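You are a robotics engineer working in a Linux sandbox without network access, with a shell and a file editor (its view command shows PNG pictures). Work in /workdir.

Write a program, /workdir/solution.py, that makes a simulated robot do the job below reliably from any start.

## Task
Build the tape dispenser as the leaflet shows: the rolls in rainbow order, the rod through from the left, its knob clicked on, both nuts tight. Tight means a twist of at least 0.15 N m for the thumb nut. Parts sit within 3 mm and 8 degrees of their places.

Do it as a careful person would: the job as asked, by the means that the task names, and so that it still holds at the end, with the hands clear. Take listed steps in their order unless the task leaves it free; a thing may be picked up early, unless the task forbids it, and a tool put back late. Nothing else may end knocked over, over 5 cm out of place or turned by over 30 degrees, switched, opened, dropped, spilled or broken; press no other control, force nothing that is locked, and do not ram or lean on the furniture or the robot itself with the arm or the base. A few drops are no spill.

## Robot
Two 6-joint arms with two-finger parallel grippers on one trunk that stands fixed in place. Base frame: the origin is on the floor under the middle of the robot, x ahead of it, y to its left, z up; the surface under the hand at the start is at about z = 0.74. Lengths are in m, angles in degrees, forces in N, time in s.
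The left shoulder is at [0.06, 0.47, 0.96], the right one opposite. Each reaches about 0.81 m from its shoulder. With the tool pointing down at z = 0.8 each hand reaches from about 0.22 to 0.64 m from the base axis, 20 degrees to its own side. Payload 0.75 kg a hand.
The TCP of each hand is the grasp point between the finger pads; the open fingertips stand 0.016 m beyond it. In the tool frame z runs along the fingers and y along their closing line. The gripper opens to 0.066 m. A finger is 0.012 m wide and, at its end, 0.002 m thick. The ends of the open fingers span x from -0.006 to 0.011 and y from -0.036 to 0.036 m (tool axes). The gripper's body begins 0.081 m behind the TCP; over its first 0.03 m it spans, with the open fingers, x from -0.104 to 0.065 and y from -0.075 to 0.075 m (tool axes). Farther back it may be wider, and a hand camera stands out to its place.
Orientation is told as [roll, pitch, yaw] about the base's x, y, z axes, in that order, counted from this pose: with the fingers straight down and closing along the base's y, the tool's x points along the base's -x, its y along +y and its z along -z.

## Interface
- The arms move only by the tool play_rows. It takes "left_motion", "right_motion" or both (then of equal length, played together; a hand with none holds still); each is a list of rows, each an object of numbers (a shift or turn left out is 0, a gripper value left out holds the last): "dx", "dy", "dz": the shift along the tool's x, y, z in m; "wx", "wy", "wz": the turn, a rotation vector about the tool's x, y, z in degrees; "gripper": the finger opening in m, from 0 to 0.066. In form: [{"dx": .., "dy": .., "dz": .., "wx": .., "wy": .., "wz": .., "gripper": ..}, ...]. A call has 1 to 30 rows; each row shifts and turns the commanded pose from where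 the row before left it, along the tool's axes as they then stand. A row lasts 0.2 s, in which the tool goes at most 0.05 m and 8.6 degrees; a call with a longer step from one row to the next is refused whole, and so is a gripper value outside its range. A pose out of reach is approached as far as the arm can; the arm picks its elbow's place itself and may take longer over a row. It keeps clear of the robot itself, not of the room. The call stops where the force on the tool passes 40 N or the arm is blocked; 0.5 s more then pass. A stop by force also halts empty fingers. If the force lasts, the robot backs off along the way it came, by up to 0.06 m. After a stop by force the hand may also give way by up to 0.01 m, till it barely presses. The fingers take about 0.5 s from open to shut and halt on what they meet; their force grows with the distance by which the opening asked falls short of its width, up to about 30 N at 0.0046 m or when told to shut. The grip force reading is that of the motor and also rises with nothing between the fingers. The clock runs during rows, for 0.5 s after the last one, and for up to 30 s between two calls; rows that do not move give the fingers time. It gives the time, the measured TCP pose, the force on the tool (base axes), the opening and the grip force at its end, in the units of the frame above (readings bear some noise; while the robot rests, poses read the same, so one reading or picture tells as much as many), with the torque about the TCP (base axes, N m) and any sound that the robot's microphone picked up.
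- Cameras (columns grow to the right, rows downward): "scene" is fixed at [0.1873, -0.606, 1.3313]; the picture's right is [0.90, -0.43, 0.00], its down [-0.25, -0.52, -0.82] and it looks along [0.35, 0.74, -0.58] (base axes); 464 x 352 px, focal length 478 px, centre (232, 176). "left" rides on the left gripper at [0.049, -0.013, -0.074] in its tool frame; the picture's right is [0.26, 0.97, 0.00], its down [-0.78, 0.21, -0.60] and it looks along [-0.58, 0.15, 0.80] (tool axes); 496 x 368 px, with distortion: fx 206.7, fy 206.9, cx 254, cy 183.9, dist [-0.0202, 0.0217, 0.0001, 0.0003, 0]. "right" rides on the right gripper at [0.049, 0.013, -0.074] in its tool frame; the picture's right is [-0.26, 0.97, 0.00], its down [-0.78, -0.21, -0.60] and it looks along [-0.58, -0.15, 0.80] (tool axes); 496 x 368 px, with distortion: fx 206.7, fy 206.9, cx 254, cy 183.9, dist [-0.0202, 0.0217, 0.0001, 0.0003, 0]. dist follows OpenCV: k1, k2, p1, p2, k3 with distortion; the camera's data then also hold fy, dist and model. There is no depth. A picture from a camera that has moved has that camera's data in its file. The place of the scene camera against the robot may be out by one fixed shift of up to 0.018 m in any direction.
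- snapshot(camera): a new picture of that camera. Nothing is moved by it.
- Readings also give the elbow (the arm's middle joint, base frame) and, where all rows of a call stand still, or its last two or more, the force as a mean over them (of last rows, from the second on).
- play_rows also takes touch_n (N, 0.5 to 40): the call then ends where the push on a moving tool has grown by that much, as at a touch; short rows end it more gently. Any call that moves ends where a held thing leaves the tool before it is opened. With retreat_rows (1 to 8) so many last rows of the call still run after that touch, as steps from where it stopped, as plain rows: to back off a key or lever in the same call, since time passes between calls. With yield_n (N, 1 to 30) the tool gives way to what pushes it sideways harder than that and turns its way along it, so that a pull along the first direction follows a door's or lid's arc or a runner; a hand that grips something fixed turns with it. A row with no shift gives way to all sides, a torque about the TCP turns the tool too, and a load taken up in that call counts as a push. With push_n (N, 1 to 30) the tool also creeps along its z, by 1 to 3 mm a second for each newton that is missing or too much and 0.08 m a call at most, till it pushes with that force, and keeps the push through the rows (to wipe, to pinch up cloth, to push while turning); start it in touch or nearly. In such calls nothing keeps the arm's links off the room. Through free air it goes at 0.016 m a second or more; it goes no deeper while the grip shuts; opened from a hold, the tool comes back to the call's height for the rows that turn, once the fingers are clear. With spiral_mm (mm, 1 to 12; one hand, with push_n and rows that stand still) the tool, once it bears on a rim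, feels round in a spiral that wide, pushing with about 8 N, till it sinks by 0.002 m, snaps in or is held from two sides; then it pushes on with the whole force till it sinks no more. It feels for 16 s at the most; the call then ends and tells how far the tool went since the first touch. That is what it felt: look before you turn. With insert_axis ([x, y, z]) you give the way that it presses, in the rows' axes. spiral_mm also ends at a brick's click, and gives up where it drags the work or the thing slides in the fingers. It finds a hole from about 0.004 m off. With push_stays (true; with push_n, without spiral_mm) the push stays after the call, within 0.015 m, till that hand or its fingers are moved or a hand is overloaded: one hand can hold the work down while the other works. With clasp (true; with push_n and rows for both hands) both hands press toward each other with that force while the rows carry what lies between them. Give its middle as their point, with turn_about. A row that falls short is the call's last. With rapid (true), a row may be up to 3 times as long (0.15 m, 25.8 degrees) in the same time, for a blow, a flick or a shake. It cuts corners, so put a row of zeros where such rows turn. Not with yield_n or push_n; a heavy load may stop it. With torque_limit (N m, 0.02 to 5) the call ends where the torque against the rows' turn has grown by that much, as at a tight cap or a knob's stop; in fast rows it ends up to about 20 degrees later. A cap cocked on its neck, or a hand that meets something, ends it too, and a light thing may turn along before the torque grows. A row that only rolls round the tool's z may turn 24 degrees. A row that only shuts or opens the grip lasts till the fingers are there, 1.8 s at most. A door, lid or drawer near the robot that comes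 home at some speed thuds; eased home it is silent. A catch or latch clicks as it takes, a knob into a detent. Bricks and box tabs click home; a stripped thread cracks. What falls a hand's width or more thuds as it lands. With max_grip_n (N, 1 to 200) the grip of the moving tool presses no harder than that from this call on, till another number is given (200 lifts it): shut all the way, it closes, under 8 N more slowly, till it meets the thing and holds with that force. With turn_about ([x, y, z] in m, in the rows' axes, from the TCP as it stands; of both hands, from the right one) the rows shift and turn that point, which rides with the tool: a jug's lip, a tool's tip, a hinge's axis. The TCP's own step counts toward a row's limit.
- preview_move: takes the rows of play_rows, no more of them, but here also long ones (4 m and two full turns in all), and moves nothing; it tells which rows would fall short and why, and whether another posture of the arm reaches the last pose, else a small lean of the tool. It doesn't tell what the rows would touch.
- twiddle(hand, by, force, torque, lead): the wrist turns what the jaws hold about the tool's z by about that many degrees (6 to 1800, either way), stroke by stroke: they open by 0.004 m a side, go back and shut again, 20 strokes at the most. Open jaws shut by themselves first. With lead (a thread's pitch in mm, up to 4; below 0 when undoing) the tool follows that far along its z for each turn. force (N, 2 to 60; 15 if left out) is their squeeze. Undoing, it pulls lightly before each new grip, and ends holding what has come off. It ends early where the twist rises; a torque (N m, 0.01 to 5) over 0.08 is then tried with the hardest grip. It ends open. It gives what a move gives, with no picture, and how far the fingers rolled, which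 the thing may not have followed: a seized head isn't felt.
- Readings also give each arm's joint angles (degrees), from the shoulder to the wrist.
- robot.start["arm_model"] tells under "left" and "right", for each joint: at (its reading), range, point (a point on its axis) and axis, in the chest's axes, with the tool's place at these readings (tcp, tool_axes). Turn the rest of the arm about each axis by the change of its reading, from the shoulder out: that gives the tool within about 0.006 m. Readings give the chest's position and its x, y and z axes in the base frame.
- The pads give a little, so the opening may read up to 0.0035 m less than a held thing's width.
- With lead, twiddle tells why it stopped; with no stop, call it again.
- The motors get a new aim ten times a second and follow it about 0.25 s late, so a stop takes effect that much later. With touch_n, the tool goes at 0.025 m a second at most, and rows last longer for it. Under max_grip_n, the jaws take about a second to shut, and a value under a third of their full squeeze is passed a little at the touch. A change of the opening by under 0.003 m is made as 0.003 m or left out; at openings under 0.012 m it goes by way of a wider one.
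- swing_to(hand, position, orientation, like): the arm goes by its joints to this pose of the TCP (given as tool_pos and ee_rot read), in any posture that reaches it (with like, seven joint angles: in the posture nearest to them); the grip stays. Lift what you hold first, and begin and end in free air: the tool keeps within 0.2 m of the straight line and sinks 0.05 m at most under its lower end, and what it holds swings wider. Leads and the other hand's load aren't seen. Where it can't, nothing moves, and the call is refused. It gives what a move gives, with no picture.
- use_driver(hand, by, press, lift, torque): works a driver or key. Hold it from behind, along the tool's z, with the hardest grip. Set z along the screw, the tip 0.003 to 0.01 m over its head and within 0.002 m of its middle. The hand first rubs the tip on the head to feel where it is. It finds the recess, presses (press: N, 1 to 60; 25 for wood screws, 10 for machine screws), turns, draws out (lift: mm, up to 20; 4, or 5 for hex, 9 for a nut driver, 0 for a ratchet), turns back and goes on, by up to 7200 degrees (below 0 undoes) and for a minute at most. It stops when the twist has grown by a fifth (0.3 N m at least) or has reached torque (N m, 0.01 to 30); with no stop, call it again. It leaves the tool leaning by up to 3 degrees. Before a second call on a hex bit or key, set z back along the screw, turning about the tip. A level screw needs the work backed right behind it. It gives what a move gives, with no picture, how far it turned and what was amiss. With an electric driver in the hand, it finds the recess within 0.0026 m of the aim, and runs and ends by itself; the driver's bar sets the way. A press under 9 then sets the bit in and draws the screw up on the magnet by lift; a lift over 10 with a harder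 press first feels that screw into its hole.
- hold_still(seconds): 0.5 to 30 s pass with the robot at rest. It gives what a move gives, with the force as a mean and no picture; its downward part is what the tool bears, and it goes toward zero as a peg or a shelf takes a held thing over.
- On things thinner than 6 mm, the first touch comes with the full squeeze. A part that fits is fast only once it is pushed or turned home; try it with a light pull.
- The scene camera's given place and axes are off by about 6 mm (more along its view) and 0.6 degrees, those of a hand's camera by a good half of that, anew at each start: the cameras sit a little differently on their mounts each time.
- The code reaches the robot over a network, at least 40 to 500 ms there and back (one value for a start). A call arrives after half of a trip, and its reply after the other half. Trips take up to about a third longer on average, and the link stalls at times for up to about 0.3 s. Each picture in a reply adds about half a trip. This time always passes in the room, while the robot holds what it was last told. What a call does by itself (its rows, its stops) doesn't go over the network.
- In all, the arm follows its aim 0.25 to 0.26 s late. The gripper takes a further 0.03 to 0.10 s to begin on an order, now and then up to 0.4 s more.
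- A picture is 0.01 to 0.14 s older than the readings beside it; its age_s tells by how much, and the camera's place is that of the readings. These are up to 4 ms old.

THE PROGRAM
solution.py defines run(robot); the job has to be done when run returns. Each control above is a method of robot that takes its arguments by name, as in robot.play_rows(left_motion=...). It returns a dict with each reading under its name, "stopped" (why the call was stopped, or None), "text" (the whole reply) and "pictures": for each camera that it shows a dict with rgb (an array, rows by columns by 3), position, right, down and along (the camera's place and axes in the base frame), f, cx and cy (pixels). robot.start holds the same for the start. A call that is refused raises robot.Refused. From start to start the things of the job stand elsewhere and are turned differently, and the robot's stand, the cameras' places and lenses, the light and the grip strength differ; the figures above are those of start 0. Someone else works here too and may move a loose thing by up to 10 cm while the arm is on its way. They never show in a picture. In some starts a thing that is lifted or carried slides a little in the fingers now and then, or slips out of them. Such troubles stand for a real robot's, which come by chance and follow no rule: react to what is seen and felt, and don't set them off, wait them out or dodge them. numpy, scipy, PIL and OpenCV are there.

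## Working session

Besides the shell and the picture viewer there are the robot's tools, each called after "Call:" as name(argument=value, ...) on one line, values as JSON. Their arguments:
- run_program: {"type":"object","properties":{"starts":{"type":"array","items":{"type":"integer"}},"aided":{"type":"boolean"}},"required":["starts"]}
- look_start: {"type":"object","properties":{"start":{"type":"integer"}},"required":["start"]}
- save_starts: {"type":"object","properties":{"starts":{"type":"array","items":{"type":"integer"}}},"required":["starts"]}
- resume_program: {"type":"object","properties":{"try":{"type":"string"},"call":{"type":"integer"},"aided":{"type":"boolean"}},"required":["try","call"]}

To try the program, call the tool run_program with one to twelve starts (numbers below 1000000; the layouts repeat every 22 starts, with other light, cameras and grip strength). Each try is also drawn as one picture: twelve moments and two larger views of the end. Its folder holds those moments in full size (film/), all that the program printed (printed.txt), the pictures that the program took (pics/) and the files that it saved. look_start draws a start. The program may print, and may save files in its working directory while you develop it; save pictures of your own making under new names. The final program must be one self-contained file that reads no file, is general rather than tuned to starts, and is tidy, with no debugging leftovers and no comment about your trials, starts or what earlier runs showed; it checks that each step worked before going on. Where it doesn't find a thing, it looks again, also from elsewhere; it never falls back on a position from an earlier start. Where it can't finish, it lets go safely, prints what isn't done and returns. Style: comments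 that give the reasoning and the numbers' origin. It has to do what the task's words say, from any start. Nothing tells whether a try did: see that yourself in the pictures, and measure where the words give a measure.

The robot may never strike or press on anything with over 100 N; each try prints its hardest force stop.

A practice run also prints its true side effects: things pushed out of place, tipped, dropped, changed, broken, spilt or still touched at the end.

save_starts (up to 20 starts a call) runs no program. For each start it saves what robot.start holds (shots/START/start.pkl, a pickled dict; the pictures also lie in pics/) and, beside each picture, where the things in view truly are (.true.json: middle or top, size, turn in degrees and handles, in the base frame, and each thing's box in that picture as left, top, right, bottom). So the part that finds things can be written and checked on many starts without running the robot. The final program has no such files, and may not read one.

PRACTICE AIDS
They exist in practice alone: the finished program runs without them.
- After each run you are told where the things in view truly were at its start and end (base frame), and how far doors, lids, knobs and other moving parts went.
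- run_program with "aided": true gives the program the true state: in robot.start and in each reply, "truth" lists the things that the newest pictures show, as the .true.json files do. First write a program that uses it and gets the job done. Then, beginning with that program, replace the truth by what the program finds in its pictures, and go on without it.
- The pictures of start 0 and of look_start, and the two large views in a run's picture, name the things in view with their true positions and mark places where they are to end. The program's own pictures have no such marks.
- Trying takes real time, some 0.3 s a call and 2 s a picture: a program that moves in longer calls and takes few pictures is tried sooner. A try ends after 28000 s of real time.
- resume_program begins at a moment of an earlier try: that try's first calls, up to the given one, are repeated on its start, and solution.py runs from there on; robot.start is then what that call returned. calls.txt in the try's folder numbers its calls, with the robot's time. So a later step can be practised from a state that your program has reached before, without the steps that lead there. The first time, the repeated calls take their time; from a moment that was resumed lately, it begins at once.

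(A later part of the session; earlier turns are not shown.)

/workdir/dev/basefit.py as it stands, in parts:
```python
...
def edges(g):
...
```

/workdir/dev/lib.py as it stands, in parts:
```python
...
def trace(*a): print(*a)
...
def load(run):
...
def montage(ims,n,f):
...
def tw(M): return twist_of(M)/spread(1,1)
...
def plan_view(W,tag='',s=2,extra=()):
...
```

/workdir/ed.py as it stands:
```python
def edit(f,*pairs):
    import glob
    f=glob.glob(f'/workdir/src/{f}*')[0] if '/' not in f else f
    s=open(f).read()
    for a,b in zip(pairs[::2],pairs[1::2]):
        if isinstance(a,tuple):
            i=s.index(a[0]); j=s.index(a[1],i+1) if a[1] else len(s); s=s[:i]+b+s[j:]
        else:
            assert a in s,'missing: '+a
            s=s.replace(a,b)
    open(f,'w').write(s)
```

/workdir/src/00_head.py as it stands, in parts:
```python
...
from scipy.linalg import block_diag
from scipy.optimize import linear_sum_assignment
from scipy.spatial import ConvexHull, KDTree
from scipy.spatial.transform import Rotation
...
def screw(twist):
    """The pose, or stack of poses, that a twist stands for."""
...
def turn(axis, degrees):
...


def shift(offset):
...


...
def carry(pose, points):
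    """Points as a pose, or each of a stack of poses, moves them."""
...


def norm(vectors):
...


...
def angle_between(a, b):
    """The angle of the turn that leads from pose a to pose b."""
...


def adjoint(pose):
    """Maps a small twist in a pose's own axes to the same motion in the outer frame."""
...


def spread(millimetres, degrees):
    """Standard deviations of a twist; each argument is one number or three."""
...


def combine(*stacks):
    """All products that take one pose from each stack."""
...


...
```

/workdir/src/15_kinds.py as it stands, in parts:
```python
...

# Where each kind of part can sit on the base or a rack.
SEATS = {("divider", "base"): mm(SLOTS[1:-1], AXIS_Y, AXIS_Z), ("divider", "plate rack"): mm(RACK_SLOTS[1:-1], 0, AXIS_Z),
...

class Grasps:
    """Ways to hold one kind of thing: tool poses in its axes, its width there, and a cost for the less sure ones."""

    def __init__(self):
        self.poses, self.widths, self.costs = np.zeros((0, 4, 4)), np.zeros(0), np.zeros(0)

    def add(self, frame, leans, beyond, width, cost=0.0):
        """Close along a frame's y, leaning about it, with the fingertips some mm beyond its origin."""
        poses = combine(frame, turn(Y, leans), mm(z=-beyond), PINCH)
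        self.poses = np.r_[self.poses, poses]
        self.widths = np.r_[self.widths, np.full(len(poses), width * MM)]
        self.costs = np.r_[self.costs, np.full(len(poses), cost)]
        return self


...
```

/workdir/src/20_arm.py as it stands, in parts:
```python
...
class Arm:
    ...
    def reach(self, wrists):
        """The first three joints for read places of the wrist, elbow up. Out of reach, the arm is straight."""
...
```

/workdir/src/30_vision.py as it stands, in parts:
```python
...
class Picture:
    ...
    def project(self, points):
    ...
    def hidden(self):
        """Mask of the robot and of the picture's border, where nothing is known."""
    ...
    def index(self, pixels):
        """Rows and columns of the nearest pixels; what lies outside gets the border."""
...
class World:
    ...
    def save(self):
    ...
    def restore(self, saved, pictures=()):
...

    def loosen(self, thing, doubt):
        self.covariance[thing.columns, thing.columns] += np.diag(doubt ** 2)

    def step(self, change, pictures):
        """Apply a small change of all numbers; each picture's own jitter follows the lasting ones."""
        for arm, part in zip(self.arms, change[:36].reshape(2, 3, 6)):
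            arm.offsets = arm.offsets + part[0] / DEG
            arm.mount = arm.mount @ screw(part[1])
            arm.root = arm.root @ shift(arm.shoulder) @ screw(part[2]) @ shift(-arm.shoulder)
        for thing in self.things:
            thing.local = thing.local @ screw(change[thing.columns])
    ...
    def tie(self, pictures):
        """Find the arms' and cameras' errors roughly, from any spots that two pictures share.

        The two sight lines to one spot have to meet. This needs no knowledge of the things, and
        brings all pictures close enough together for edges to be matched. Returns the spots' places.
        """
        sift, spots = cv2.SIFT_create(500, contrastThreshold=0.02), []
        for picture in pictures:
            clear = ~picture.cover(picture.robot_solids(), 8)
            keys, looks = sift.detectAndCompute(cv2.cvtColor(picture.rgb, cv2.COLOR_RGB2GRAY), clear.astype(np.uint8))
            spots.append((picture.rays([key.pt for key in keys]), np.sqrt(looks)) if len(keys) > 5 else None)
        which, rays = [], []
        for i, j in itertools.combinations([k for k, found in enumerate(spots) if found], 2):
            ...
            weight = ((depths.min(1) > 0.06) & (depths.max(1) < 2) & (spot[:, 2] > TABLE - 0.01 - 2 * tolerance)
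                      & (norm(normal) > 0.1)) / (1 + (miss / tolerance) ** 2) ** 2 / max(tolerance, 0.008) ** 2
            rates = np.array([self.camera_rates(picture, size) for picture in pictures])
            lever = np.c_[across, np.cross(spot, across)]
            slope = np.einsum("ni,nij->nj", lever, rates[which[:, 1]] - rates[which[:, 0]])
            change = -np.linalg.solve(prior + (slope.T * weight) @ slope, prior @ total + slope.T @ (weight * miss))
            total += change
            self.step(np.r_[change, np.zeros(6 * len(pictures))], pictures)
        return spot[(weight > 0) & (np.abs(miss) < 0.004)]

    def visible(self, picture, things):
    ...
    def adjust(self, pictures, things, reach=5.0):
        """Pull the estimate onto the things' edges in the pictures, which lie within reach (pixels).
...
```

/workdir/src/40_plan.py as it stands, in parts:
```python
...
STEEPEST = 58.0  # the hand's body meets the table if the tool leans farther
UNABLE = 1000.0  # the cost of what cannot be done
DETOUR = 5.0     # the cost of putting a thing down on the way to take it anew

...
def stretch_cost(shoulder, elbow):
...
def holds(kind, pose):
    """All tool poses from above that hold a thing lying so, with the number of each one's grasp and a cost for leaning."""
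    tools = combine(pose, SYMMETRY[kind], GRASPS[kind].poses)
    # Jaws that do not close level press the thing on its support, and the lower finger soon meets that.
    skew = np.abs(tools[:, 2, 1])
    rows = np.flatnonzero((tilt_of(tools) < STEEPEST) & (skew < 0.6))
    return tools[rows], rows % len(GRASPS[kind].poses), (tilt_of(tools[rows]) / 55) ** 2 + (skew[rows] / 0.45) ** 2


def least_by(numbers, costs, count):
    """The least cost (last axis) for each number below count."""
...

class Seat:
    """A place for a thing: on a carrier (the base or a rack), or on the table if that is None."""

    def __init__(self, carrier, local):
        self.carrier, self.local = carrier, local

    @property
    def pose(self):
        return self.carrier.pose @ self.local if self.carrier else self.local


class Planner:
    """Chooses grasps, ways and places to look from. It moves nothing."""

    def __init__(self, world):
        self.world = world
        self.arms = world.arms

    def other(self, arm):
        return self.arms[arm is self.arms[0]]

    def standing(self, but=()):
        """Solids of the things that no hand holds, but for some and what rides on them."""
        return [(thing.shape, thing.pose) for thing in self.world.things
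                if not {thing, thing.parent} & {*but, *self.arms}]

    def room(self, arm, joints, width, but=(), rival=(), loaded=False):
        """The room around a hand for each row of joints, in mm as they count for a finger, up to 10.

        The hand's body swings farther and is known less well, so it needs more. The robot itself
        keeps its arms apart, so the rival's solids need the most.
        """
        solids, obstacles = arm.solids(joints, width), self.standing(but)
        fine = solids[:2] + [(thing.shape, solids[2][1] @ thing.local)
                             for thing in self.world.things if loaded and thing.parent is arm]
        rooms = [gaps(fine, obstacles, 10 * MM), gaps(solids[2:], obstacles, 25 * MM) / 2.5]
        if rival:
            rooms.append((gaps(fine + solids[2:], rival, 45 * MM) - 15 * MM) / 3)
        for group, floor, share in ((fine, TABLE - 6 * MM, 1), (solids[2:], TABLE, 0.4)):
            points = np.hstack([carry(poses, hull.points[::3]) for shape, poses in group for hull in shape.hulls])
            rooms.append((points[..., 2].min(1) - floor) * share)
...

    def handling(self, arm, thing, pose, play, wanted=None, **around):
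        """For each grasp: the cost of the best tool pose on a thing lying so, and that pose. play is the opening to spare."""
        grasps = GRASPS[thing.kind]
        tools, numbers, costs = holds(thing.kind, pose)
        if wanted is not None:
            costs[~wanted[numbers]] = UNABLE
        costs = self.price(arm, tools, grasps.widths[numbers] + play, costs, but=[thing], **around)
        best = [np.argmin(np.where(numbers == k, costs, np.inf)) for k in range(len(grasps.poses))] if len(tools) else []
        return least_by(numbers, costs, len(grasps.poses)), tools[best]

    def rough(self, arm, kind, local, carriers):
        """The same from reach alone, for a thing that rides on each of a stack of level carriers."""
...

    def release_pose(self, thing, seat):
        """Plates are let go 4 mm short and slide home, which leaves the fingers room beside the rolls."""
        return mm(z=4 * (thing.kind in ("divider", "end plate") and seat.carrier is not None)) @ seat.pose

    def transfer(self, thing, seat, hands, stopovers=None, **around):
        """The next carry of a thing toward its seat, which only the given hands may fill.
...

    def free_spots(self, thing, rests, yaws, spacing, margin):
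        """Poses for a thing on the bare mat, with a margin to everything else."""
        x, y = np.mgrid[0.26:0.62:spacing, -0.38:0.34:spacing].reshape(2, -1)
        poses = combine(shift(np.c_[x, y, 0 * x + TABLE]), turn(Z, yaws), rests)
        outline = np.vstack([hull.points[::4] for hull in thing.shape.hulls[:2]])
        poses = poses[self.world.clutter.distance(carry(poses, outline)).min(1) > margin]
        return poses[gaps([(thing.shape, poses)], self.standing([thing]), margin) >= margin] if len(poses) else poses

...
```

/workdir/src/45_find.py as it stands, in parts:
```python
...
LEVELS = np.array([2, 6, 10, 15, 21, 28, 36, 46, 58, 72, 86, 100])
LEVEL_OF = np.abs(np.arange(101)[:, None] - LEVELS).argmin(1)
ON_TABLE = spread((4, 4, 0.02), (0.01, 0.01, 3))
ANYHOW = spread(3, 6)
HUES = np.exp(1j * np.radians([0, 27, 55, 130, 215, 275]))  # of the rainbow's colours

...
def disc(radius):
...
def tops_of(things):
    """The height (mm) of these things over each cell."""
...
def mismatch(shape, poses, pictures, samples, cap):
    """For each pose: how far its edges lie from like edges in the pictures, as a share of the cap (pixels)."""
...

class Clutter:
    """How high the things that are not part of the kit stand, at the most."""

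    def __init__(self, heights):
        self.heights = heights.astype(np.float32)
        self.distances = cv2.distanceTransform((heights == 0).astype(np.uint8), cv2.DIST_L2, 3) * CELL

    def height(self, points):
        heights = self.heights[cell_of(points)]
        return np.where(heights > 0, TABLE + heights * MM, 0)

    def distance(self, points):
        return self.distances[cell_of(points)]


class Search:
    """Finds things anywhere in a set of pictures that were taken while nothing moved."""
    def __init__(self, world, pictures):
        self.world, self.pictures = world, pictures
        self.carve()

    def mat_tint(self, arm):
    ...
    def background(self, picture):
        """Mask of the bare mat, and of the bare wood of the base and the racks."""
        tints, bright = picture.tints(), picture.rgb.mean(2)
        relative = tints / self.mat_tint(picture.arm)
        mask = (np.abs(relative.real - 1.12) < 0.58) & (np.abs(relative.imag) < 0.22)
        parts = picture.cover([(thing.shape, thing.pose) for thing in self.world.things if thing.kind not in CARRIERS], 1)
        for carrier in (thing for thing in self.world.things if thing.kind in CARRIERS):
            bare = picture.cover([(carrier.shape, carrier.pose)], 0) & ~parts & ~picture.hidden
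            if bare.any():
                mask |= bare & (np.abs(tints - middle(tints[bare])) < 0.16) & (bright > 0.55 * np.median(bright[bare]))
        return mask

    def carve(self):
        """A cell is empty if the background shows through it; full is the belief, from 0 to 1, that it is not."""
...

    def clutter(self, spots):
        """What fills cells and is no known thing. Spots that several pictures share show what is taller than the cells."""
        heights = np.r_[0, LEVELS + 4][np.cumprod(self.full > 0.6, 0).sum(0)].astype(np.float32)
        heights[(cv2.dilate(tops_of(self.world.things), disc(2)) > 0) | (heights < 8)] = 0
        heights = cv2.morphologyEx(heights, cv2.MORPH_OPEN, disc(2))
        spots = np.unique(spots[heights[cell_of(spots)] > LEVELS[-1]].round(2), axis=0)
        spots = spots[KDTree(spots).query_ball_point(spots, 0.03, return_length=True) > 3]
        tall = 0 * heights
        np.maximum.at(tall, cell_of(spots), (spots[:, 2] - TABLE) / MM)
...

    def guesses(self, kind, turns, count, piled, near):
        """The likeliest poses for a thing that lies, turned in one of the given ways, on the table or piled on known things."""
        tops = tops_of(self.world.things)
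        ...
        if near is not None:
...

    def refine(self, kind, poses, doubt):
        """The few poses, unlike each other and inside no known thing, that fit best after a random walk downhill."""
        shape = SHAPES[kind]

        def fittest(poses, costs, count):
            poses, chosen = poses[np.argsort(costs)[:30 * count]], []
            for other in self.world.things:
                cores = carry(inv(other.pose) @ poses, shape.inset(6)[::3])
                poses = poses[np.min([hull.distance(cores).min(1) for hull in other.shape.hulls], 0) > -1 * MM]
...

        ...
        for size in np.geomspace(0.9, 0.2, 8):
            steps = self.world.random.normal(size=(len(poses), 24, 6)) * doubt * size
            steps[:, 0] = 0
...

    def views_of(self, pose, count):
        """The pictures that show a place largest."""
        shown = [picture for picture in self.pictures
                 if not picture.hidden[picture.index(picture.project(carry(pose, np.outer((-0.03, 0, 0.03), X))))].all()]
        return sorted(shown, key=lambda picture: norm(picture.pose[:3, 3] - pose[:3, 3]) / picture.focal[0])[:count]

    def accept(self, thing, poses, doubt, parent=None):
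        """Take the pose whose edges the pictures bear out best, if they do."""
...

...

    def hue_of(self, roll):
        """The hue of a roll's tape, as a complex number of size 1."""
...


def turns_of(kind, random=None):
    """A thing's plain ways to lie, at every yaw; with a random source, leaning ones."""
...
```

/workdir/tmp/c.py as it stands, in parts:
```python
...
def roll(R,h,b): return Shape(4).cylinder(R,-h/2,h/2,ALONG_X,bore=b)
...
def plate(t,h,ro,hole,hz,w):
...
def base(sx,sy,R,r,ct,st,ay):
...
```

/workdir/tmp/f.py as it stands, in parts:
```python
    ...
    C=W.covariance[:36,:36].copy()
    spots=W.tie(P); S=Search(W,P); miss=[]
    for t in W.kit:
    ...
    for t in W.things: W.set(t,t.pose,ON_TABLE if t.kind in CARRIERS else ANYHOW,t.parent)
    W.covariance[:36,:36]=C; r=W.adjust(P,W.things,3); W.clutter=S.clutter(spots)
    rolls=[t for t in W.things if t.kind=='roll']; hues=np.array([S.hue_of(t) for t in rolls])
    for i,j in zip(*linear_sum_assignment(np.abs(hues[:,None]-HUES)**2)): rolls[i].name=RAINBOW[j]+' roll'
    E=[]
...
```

View /workdir/tmp/a.png

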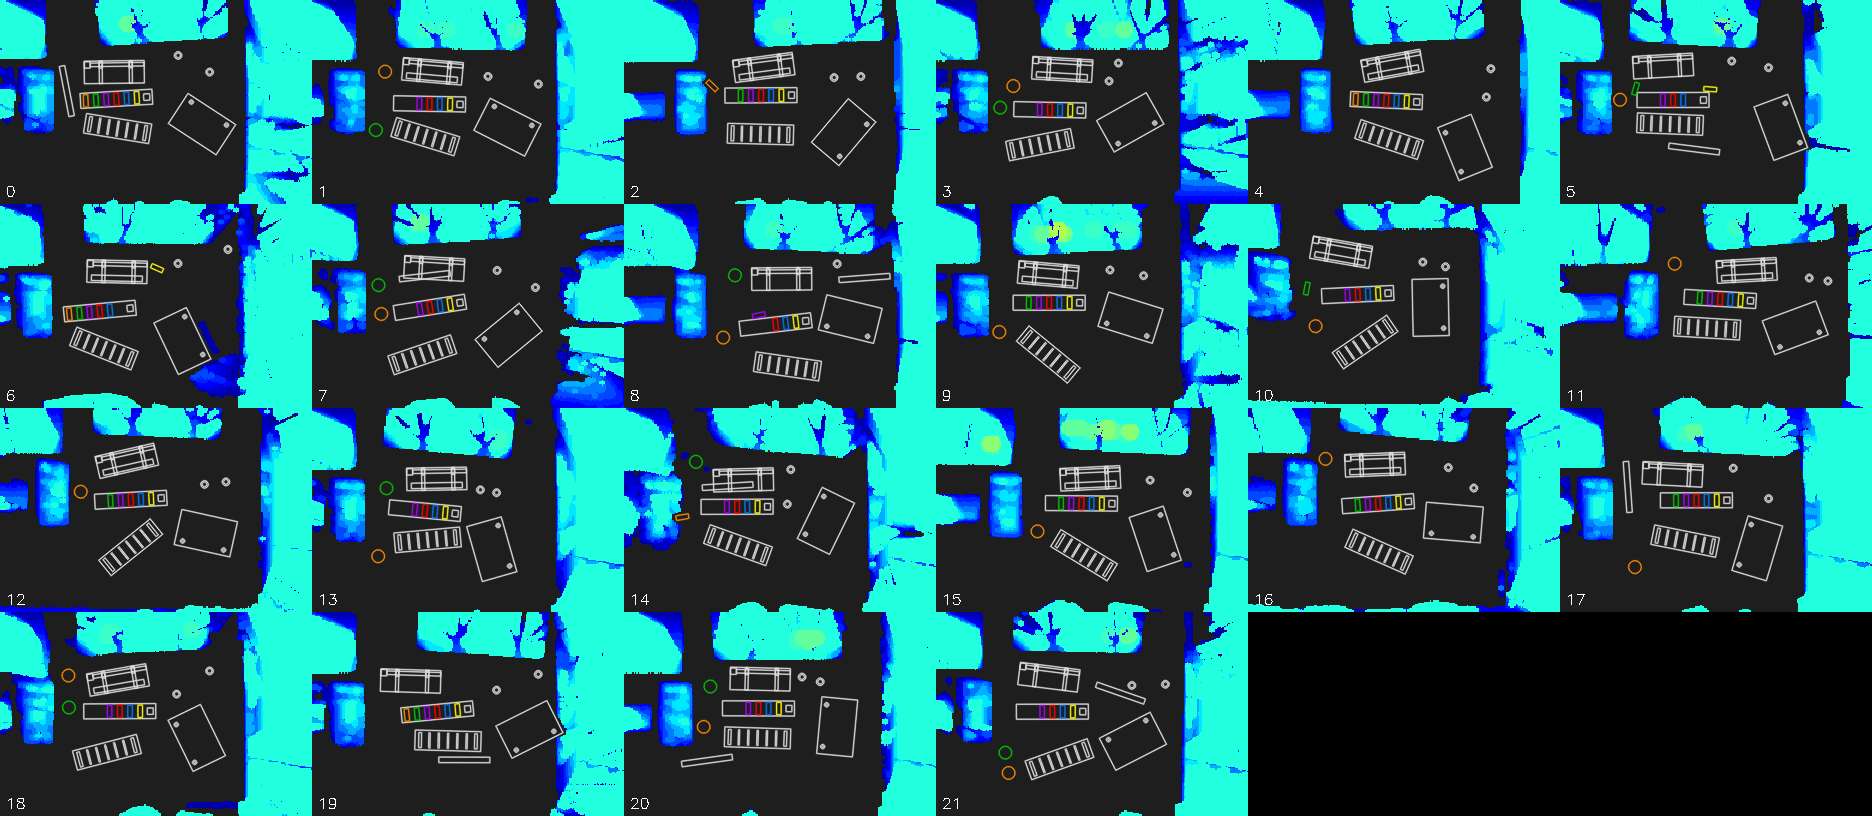

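```bash
cd /workdir && python3 - <<'E'
from ed import edit
edit('30',"        return spot[(weight > 0) & (np.abs(miss) < 0.004)]\n",""," Returns the spots' places.","",
"    def loosen(self, thing, doubt):\n        self.covariance[thing.columns, thing.columns] += np.diag(doubt ** 2)\n",
'''    def loosen(self, thing, doubt):
        """Allow for a thing having moved; the doubt's columns are the twists that are to be expected."""
        self.covariance[thing.columns, thing.columns] += doubt @ doubt.T

    def forget(self, thing):
        self.things = [other for other in self.things if thing not in (other, other.parent)]

    def all(self, *kinds):
        return [thing for thing in self.things if thing.kind in kinds]
''')
edit('45',"ON_TABLE = spread((4, 4, 0.02), (0.01, 0.01, 3))\nANYHOW = spread(3, 6)\n","",
("    def clutter(self","    def guesses"),'''    def clutter(self):
        """What fills cells and is no known thing."""
        heights = np.r_[0, LEVELS + 4][np.cumprod(self.full > 0.6, 0).sum(0)].astype(np.float32)
        heights[(cv2.dilate(tops_of(self.world.things), disc(2)) > 0) | (heights < 8)] = 0
        # Specks are dropped; gaps are closed where a spot of the mat's colour has carved into something.
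        return Clutter(cv2.morphologyEx(cv2.morphologyEx(heights, cv2.MORPH_OPEN, disc(3)), cv2.MORPH_CLOSE, disc(4)))

''',
"        self.world, self.pictures = world, pictures\n        self.carve()\n","        self.world, self.pictures = world, pictures\n        self.seen = self.full = None\n",
"(thing for thing in self.world.things if thing.kind in CARRIERS)","self.world.all(*CARRIERS)",
"def refine(self, kind, poses, doubt):","def refine(self, kind, poses, doubt, others):","for other in self.world.things:\n                cores","for other in others:\n                cores",
"inside no known thing","inside none of the others",
"* doubt * size","@ doubt.T * size",
("    def accept(","    def hue_of"),'''    def accept(self, thing, poses, doubt, parent=None, better=0.0, samples=None):
        """Take the pose whose edges the pictures bear out best, if they do so well enough."""
        world, saved, best = self.world, self.world.save(), (max(better, convincing(thing)), None)
        for pose in poses:
            pictures = self.views_of(pose, 20 if thing.kind in CARRIERS else 8)
            world.set(thing, pose, doubt, parent)
            share, count = world.adjust(pictures, [thing])[thing]
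            trace_try(thing, pose, share, count)
            if count >= (samples or len(thing.shape.edges)) and share > best[0]:
                best = share, world.save()
            world.restore(saved, pictures)
        world.restore(best[1] or saved, self.pictures)
        return best[1] is not None

    def find(self, thing, near=None):
        """Look in the free seats first, then for the thing lying plainly, then for it leaning on something."""
        world, kind = self.world, thing.kind
        seats = free_seats(world, kind)
        if seats:
            costs = mismatch(thing.shape, np.array([seat.pose for seat in seats]), self.pictures, 200, 4)
            if any(self.accept(thing, [seats[k].pose], ANYHOW / 2, seats[k].carrier) for k in np.argsort(costs)[:2]):
                return True
        doubt = ON_TABLE if kind in CARRIERS else ANYHOW
        return any(self.accept(thing, self.refine(kind, self.guesses(kind, *way, near), doubt, world.things), doubt)
                   for way in ((turns_of(kind), 1000, False), (turns_of(kind, world.random), 12000, True)))

    def track(self, thing):
        """Follow a thing that may have moved a little. False if it is not there, None if it is out of sight."""
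        world, saved, pose, doubt = self.world, self.world.save(), thing.pose, play_of(thing)
        world.loosen(thing, doubt)
        share, count = world.adjust(self.views_of(pose, 10), [thing], 6)[thing]
        trace_track(self, thing, pose, share, count)
        if count >= 12 and share < convincing(thing) + 0.1:
            poses = self.refine(thing.kind, pose @ screw(world.random.normal(size=(1500, 6)) @ doubt.T * 4), doubt, [])
            if self.accept(thing, poses, doubt, thing.parent, share + 0.04, 0.7 * count):
                trace_track(self, thing, pose, 9, 0)
                return True
        if count < 12 or share < convincing(thing) - 0.1:
            world.restore(saved, self.pictures)
            return None if count < 12 else False
        return True

''',
"class Clutter:",'''def convincing(thing):
    """The share of edge samples that a true pose finds at least; a wrong one finds about half by chance.

    A rack is found before its load, which hides many of its edges.
    """
    return 0.52 if thing.kind in CARRIERS[1:] else 0.7


class Clutter:''',
'''        shown = [picture for picture in self.pictures
                 if not picture.hidden[picture.index(picture.project(carry(pose, np.outer((-0.03, 0, 0.03), X))))].all()]
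        return sorted(shown, key=lambda picture: norm(picture.pose[:3, 3] - pose[:3, 3]) / picture.focal[0])[:count]
''','''        spots = carry(pose, np.outer((-0.02, 0, 0.02), X))
        return sorted(self.pictures, key=lambda picture: norm(picture.pose[:3, 3] - spots[1])
                      + picture.hidden[picture.index(picture.project(spots))].mean())[:count]
''')
s=open('src/45_find.py').read()
edit('15',"# Where each kind of part can sit",'''# How far a thing is expected to move between two looks.
ON_TABLE = np.diag(spread((4, 4, 0.02), (0.01, 0.01, 3)))
ANYHOW = np.diag(spread(3, 6))
IN_HAND = np.diag(spread((1.5, 0.3, 1.5), (2, 3, 1)))  # about the fingertips, in the tool's axes
TIPS = mm(PAD_X, 0, FINGERTIP - 3)


def play_of(thing):
    if isinstance(thing.parent, Arm):
        return adjoint(inv(thing.local) @ TIPS) @ IN_HAND
    return ON_TABLE if thing.kind in CARRIERS else ANYHOW / 2


# Where each kind of part can sit''',
("class Grasps:",None),'''class Seat:
    """A place for a thing: on a carrier (the base or a rack), or on the table if that is None."""

    def __init__(self, carrier, local):
        self.carrier, self.local = carrier, local

    @property
    def pose(self):
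        return self.carrier.pose @ self.local if self.carrier else self.local

    def has(self, thing, millimetres=2.5, degrees=6.5):
        """Whether a thing sits here; the task allows 3 mm and 8 degrees."""
        return bool(norm(thing.pose[:3, 3] - self.pose[:3, 3]) < millimetres * MM
                    and skew(thing.kind, thing.pose, self.pose) < degrees)


def skew(kind, a, b):
    """The angle between two poses of a thing, its symmetry aside."""
    if kind in ("roll", "rod", "knob", "nut"):
        cosine = (inv(a) @ b).diagonal()[2 if kind == "nut" else 0]
        return np.degrees(np.arccos(np.clip(abs(cosine) if kind == "roll" else cosine, -1, 1)))
    return angle_between(combine(a, SYMMETRY[kind]), b).min()


def free_seats(world, kind):
    seats = [Seat(carrier, local) for carrier in world.things for local in SEATS.get((kind, carrier.kind), ())]
    return [seat for seat in seats if not any(seat.has(other, 8, 181) for other in world.all(kind, "knob"))]


class Grasps:
    """Ways to hold one kind of thing: tool poses in its axes, its width there, and the cost of fitting it so held."""

    def __init__(self):
        self.poses, self.widths, self.costs = np.zeros((0, 4, 4)), np.zeros(0), np.zeros(0)

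    def add(self, frame, leans, beyond, width, cost=0.0):
        """Close along a frame's y, the hand leaning toward its x, with the fingertips some mm beyond its origin."""
        poses = combine(frame, turn(Y, leans), mm(z=-beyond), PINCH)
        self.poses = np.r_[self.poses, poses]
        self.widths = np.r_[self.widths, np.full(len(poses), width * MM)]
        self.costs = np.r_[self.costs, np.full(len(poses), cost)]
        return self


FACES = turn(Z, 90)
LEANS = np.arange(-50, 51, 10)
UNABLE = 1000.0  # the cost of what cannot be done
# A leaning fingertip meets a round side 2 mm past its widest, so it must reach at least that far.
# The rod's head and the knob end next to an end plate, so there the hand has to lean outward.
GRASPS = {
    "base": Grasps().add(mm((-13, 13), AXIS_Y - 4, BASE_TOP) @ FACES, (-20, 0, 20), 4.5, 35),
    "roll": Grasps().add(mm(z=11) @ FACES, 0, 0, 15).add(EYE, (0, 20, 35, 45, 55, 70, 90), 3.5, 42, 0.3),
    "divider": Grasps().add(mm(z=17) @ FACES, LEANS, 0, 4).add(EYE, (-90, -50, -40, 40, 50, 90), 0, 50, 4),
    "end plate": Grasps().add(mm(z=20) @ FACES, LEANS, 0, 9).add(EYE, (-90, -50, -40, 40, 50, 90), 1, 50, 4),
    "rod": Grasps().add(mm(-93), LEANS[:5], 4, 22).add(mm((-65, -15, 30)), LEANS, 4, 12, UNABLE),
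    "knob": Grasps().add(mm(2), (15, 30, 45, 55), 3.5, 22).add(EYE, (-90, -70, -45, -20, 0, 70, 90), 3.5, 22, UNABLE),
    "bar": Grasps().add(turn(X, (0, 180)), LEANS, 2.5, 18),
    "nut": Grasps().add(mm(z=2.5), np.arange(0, 181, 15), 3, 24),
}
''')
edit('40',"UNABLE = 1000.0  # the cost of what cannot be done\n","",
("class Seat:","class Planner"),"",
"    skew = np.abs(tools[:, 2, 1])","    slant = np.abs(tools[:, 2, 1])","(skew < 0.6)","(slant < 0.6)","(skew[rows]","(slant[rows]",
("    def release_pose","    def free_spots"),'''    def transfer(self, thing, seat, hands, direct=False):
        """The next carry of a thing toward its seat, which only the given hands may fill.

        Returns the whole cost, the arm, the tool's pose on the thing, its width there, and where to put it.
        """
        grasps = GRASPS[thing.kind]
        takes = {arm: self.handling(arm, thing, thing.pose, PLAY) for arm in self.arms}
        # Plates are let go short of their seats and slide home, which leaves the fingers room beside the rolls.
        released = mm(z=4 * (thing.kind in PLATES)) @ seat.pose
        puts = {arm: self.handling(arm, thing, released, PLAY / 3)[0] + grasps.costs for arm in hands}

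        def cheapest(onward, place):
            arm = min(onward, key=lambda arm: (takes[arm][0] + onward[arm]).min())
            costs = takes[arm][0] + onward[arm]
            return costs.min(), arm, takes[arm][1][costs.argmin()], grasps.widths[costs.argmin()], place

        best = cheapest(puts, seat)
        floor = min(take[0].min() for take in takes.values()) + min(put.min() for put in puts.values()) + DETOUR
        if direct or best[0] < floor + 1:
            return best
        places, guesses = self.stopovers(thing), []
        for place in places:
            there = {arm: self.rough(arm, thing.kind, place.pose, EYE) for arm in self.arms}
            guesses.append(min((takes[arm][0] + there[arm]).min() for arm in takes)
                           + min((there[arm] + puts[arm]).min() for arm in puts) + DETOUR)
        for k in np.argsort(guesses)[:12]:
            if guesses[k] < min(best[0] - 1, UNABLE):
                pose = places[k].pose
                later = min((self.handling(arm, thing, pose, PLAY, puts[arm] < UNABLE)[0] + puts[arm]).min() for arm in puts)
                first = {arm: self.handling(arm, thing, pose, PLAY / 3, takes[arm][0] < UNABLE)[0] + later + DETOUR
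                         for arm in takes}
                best = min(best, cheapest(first, places[k]), key=lambda option: option[0])
        return best

    def stopovers(self, thing):
        """Where a thing can wait for another grasp: plates and rolls in free seats, all but plates on the mat."""
        seats = free_seats(self.world, thing.kind) if thing.kind in PLATES + ["roll"] else []
        if thing.kind in PLATES:
            return seats
        rests = RESTS[thing.kind][:1 if thing.kind == "roll" else None]
        poses = self.free_spots(thing, rests, np.arange(0, 360, 360 if thing.kind == "roll" else 20))
        return seats + [Seat(None, pose) for pose in self.world.random.permutation(poses)[:400]]

''',
"def free_spots(self, thing, rests, yaws, spacing, margin):","def free_spots(self, thing, rests, yaws, margin=0.025):","0.26:0.62:spacing, -0.38:0.34:spacing","0.24:0.62:0.03, -0.3:0.3:0.03",
"DETOUR = 5.0 ","PLAY = 9 * MM    # the jaws open this much wider than what they are to take\nDETOUR = 5.0 ",
"wanted=None, **around)","wanted=None)",", but=[thing], **around)",", but=[thing])",
'''        best = [np.argmin(np.where(numbers == k, costs, np.inf)) for k in range(len(grasps.poses))] if len(tools) else []
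        return least_by(numbers, costs, len(grasps.poses)), tools[best]
''','''        best = np.tile(EYE, (len(grasps.poses), 1, 1))
        for row in np.argsort(-costs):
            best[numbers[row]] = tools[row]
        return least_by(numbers, costs, len(grasps.poses)), best
''')
edit('00',"from scipy.optimize","from scipy.ndimage import gaussian_filter1d\nfrom scipy.optimize","from scipy.spatial import","from scipy.sparse import csgraph, csr_matrix\nfrom scipy.spatial import")
E
cat > src/47_station.py <<'E'
# ---------------------------------------------------------------------------- where to build

class Station:
    """Chooses where the base is to stand, and the way to slide it there.

    The rod needs 0.2 m of free run before one end and the knob a hand at the other, so the base
    can seldom stay as it lies. Its poses are a grid of 10 mm and 10 degrees through the present one.
    """

    STEP = np.array([0.01, 0.01, 10])

    def __init__(self, planner):
        self.planner, self.world, self.arms = planner, planner.world, planner.arms
        self.base = self.world.all("base")[0]
        pose = self.base.pose
        here = np.r_[pose[:2, 3], np.degrees(np.arctan2(pose[1, 0], pose[0, 0]))]
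        low, high = (np.rint((np.r_[corner, here[2]] - here) / self.STEP).astype(int) for corner in ((0.22, -0.3), (0.56, 0.16)))
        low, high = np.minimum(low, (0, 0, -24)), np.maximum(high, (0, 0, 24))
        self.numbers = np.arange(np.prod(high - low + 1), dtype=np.int32).reshape(high - low + 1)
        self.places = here + (np.indices(self.numbers.shape).reshape(3, -1).T + low) * self.STEP
        self.start = self.numbers[tuple(-low)]
        others = Clutter(tops_of([thing for thing in self.world.things if self.base not in (thing, thing.parent)]))
        outline = np.unique(self.base.shape.hulls[0].points * (1, 1, 0), axis=0)
        self.room, self.margin = np.zeros((2, len(self.places)))
        for part in np.array_split(self.numbers.ravel(), 40):
            points = carry(self.poses(self.places[part]), outline)
            self.room[part], self.margin[part] = (each.distance(points).min(1) / MM for each in (others, self.world.clutter))

    @staticmethod
    def poses(places):
        return shift(np.insert(places[:, :2], 2, TABLE, 1)) @ turn(Z, places[:, 2])

    def ways(self):
        """The cost of sliding the base to each pose, and the pose that comes before it on the way."""
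        toll = 1 + (np.maximum(22 - self.room, 0) / 5) ** 2 + (np.maximum(12 - self.margin, 0) / 4) ** 2
        toll[self.room < min(self.room[self.start], 7)] = UNABLE
        toll += np.min([self.planner.rough(arm, "base", EYE, self.poses(self.places)).min(1) for arm in self.arms], 0)
        links = []
        for step in list(itertools.product((-1, 0, 1), repeat=3))[:13]:
            a, b = (self.numbers[tuple(slice(k * side > 0, -1 if k * side < 0 else None) for k in step)].ravel() for side in (1, -1))
            free = toll[a] + toll[b] < UNABLE
            links.append(((toll[a] + toll[b])[free] / 2 * norm(np.array(step) * (1, 1, 1.5)), a[free], b[free]))
        costs, a, b = (np.concatenate(each) for each in zip(*links))
        return csgraph.dijkstra(csr_matrix((costs, (a, b)), (len(toll),) * 2), False, self.start, True)

    def effort(self, bases):
        """A rough cost of all the work with the base in each of these poses."""
        world, planner = self.world, self.planner
        takes = {(arm, thing): np.minimum(planner.handling(arm, thing, thing.pose, PLAY)[0], 30)
                 for arm in self.arms for thing in world.things if thing.kind not in CARRIERS}

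        def puts(kind, local):
            return {arm: planner.rough(arm, kind, local, bases) + GRASPS[kind].costs for arm in self.arms}

        def fitting(thing, put, detour=DETOUR + 2):
            take = min(takes[arm, thing].min() for arm in self.arms)
            return np.min([np.minimum((takes[arm, thing] + put[arm]).min(1), take + detour + put[arm].min(1)) for arm in put], 0)

        def handover(put):
            return sum(each.min(-1) for each in put.values())

        total = sum(fitting(roll, puts("roll", SEATS["roll", "base"][roll.number])) for roll in world.all("roll"))
        total += sum(fitting(bar, puts("bar", SEATS["bar", "base"][0])) for bar in world.all("bar"))
        for kind in PLATES:
            plates = sorted(world.all(kind), key=lambda plate: plate.pose[1, 3])
            slots = [puts(kind, local) for local in SEATS[kind, "base"]]
            shared = min((sum(takes[arm, plate].min() for arm in self.arms) for plate in plates), default=UNABLE)
            detour = DETOUR + np.minimum(shared, np.min([handover(slot) for slot in slots], 0))
            total += np.min([sum(fitting(*pair, detour) for pair in zip(plates[::way], slots)) for way in (1, -1)], 0)
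        # The rod and the knob are pressed together between the two hands.
        home, out = (puts("rod", SEATS["rod", "base"][0] @ mm(x)) for x in (0, -200))
        knob = puts("knob", SEATS["knob", "base"][0])
        total += np.min([fitting(world.all("rod")[0], {first: 2 * home[first] + out[first]})
                         + fitting(world.all("knob")[0], {second: 2 * knob[second]})
                         for first, second in itertools.permutations(self.arms)], 0)
        for wrists in np.swapaxes(carry(bases, SEATS["nut", "base"][:, :3, 3] + (HAND + FINGERTIP * MM) * Z), 0, 1):
            total += 3 * np.min([stretch_cost(*arm.reach(carry(inv(arm.root), wrists))[1:]) for arm in self.arms], 0)
        # The rod passes over the racks, which are empty by then.
        heights = np.maximum(tops_of(world.all("rest", "bar", "knob")), world.clutter.heights)
        run = carry(bases, mm(np.r_[-310:-100:15, 100:150:15], AXIS_Y)[:, :3, 3])
        return total + (np.maximum(40 - Clutter(heights * (heights > 18)).distance(run).min(1) / MM, 0) / 5) ** 2

    def best_way(self, goal=None):
        """Poses along the way to the best place, or to the given one."""
        costs, before = self.ways()
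        able = np.flatnonzero(np.isfinite(costs))
        if goal is None:
            able = able[(self.room[able] > 10) & (self.margin[able] > 4)]
            able = np.r_[self.start, self.world.random.permutation(able)[:8000]]
            effort = np.concatenate([self.effort(self.poses(self.places[part])) for part in np.array_split(able, 2)])
            scores = effort + costs[able] / 50 + (np.maximum(25 - self.room[able], 0) / 8) ** 2 + DETOUR * (able != self.start)
            trace("station", self.places[able[scores.argmin()]], "effort", effort[scores.argmin()], "way", costs[able[scores.argmin()]])
        else:
            poses = self.poses(self.places[able])
            scores = norm(poses[:, :3, 3] - goal[:3, 3]) / MM + angle_between(poses, goal) + costs[able] / 1000
        way = [able[scores.argmin()]]
        while way[0] != self.start:
            way.insert(0, before[way[0]])
        return self.poses(gaussian_filter1d(np.repeat(self.places[[way[0], *way, way[-1]]], 3, 0), 3, 0, mode="nearest"))
E
cat >> dev/lib.py <<'E'
def trace_try(thing,pose,share,count):
    if os.environ.get('V'): print("   try", thing.name, pose[:3, 3] / MM, "%.2f" % share, count, tw(inv(pose) @ thing.pose))
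def f1(v): return '['+' '.join('%.1f'%x for x in np.ravel(v))+']'
def trace_track(S,thing,pose,share,count):
    print('   see',[p.i for p in S.pictures[:2]],thing.name,'%.2f/%d'%(share,count),f1(tw(inv(pose)@thing.pose)))
E
python3 - <<'E'
from ed import edit
edit('./tmp/f.py',"spots=W.tie(P); S=Search(W,P);","W.tie(P); S=Search(W,P); S.carve();","S.clutter(spots)","S.clutter()","rolls[i].name=RAINBOW[j]+' roll'","rolls[i].name=RAINBOW[j]+' roll'; rolls[i].number=j")
E
cat > tmp/s.py <<'E'
import sys; sys.path.insert(0,'/workdir/dev')
from lib import *
import resource
ims=[]
for s in map(int,sys.argv[1:]):
    W,P=pickle.load(open(f'tmp/f{s}.pkl','rb')); pl=Planner(W); t=time.time(); print(s,end=' ')
    way=Station(pl).best_way(); b=SHAPES['base']
    ims.append(plan_view(W,str(s),1.2,[(b,p,(0,90,90)) for p in way[::15]]+[(b,way[-1],(0,255,0)),(SHAPES['rod'],way[-1]@mm(-200,24),(0,255,0))]))
montage(ims,6,'tmp/a.png'); print(time.time()-t,resource.getrusage(0).ru_maxrss)
E
(V=1 python3 tmp/f.py $(seq 0 10) > tmp/f0.txt &  V=1 python3 tmp/f.py $(seq 11 21) > tmp/f1.txt; wait); cat tmp/f0.txt tmp/f1.txt | grep miss | sed 's/  */ /g;s/hues.*//;s/gauge.*worst//;s/miss \[\]//;s/low \[\]//' | paste -s; python3 tmp/s.py $(seq 0 21) | cut -c1-90
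```

```text
0 19s   3.3  	1 22s   4.0  	2 22s   3.3  	3 22s   3.7  	4 19s   3.8  	5 24s   3.4  	6 20s   3.5  	7 26s   4.3  	8 36s miss ['nut']  3.7  	9 20s   3.7  	10 20s   3.4  	11 20s   3.3  	12 21s   3.7  	13 23s   3.5  	14 28s   3.7  	15 21s   3.9  	16 21s   3.5  	17 22s   4.0  	18 22s   3.5  	19 19s   3.5  	20 23s   3.4  	21 25s   3.8  
0 station [  0.27   0.07 -83.14] effort 12.582912690799667 way 38.275952941696715
1 station [  0.22  -0.00 -26.81] effort 15.987188784253588 way 31.210829564771856
2 station [  0.25   0.03 -90.23] effort 18.392607086147123 way 33.46278670704149
3 station [   0.22    0.03 -110.67] effort 16.48957740373165 way 32.0659492421367
4 station [  0.23   0.07 -98.11] effort 14.623292964986351 way 228.08045972282702
5 station [  0.22   0.05 -79.54] effort 19.882878435962294 way 43.64541022319468
6 station [ 0.37 -0.07  5.48] effort 62.66782749207989 way 6.187777680278772
7 station [  0.30  -0.05 359.40] effort 26.208928515126196 way 39.90074941566661
8 station [  0.40  -0.22 -53.85] effort 30.064575843975447 way 11.001570940231314
9 station [  0.22  -0.03 -27.37] effort 15.466464793133138 way 33.63172240180935
10 station [  0.24   0.03 -88.76] effort 71.2599502104483 way 36.64076403785041
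11 station [ 0.23 -0.08 -9.63] effort 27.46883868912272 way 31.33987962533013
12 station [  0.24  -0.01 -82.50] effort 51.05525259396316 way 27.934252496442486
13 station [  0.22   0.02 -34.08] effort 15.024594683408054 way 22.378831875909633
14 station [  0.27  -0.06 244.04] effort 23.86561442091337 way 29.550446444630996
15 station [   0.24   -0.18 -111.60] effort 70.21492732153222 way 28.437080339200328
16 station [   0.26    0.15 -114.88] effort 49.51261422331096 way 402.1599722172451
17 station [   0.25    0.05  263.41] effort 13.456033771597271 way 36.80341782661884
18 station [  0.27   0.07 -74.02] effort 15.485082425898488 way 34.890499576886185
19 station [  0.22   0.04 -73.43] effort 18.368452768154526 way 48.74795278383151
20 station [   0.22    0.01  214.65] effort 18.86749710497437 way 38.38834687496627
21 station [  0.22   0.01 -42.92] effort 17.162160926042144 way 40.009136415522846
7.989412307739258 366976
```

```bash
cd /workdir && ls && wc -l src/*.py dev/*.py
```

```text
dev
ed.py
m
o
pics
runs
shots
solution.py
src
start0
tmp
truth.py
zoom.py
   115 src/00_head.py
   227 src/10_shapes.py
   109 src/15_kinds.py
    91 src/20_arm.py
   345 src/30_vision.py
   218 src/40_plan.py
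   258 src/45_find.py
    99 src/47_station.py
   112 src/50_motion.py
    30 dev/armfit.py
    38 dev/armfit2.py
    67 dev/basefit.py
    43 dev/bot.py
    39 dev/kin.py
    77 dev/lib.py
    46 dev/probe.py
    16 dev/rec.py
    30 dev/shapefit.py
    35 dev/surveyopt.py
    26 dev/vis0.py
  2021 total
```

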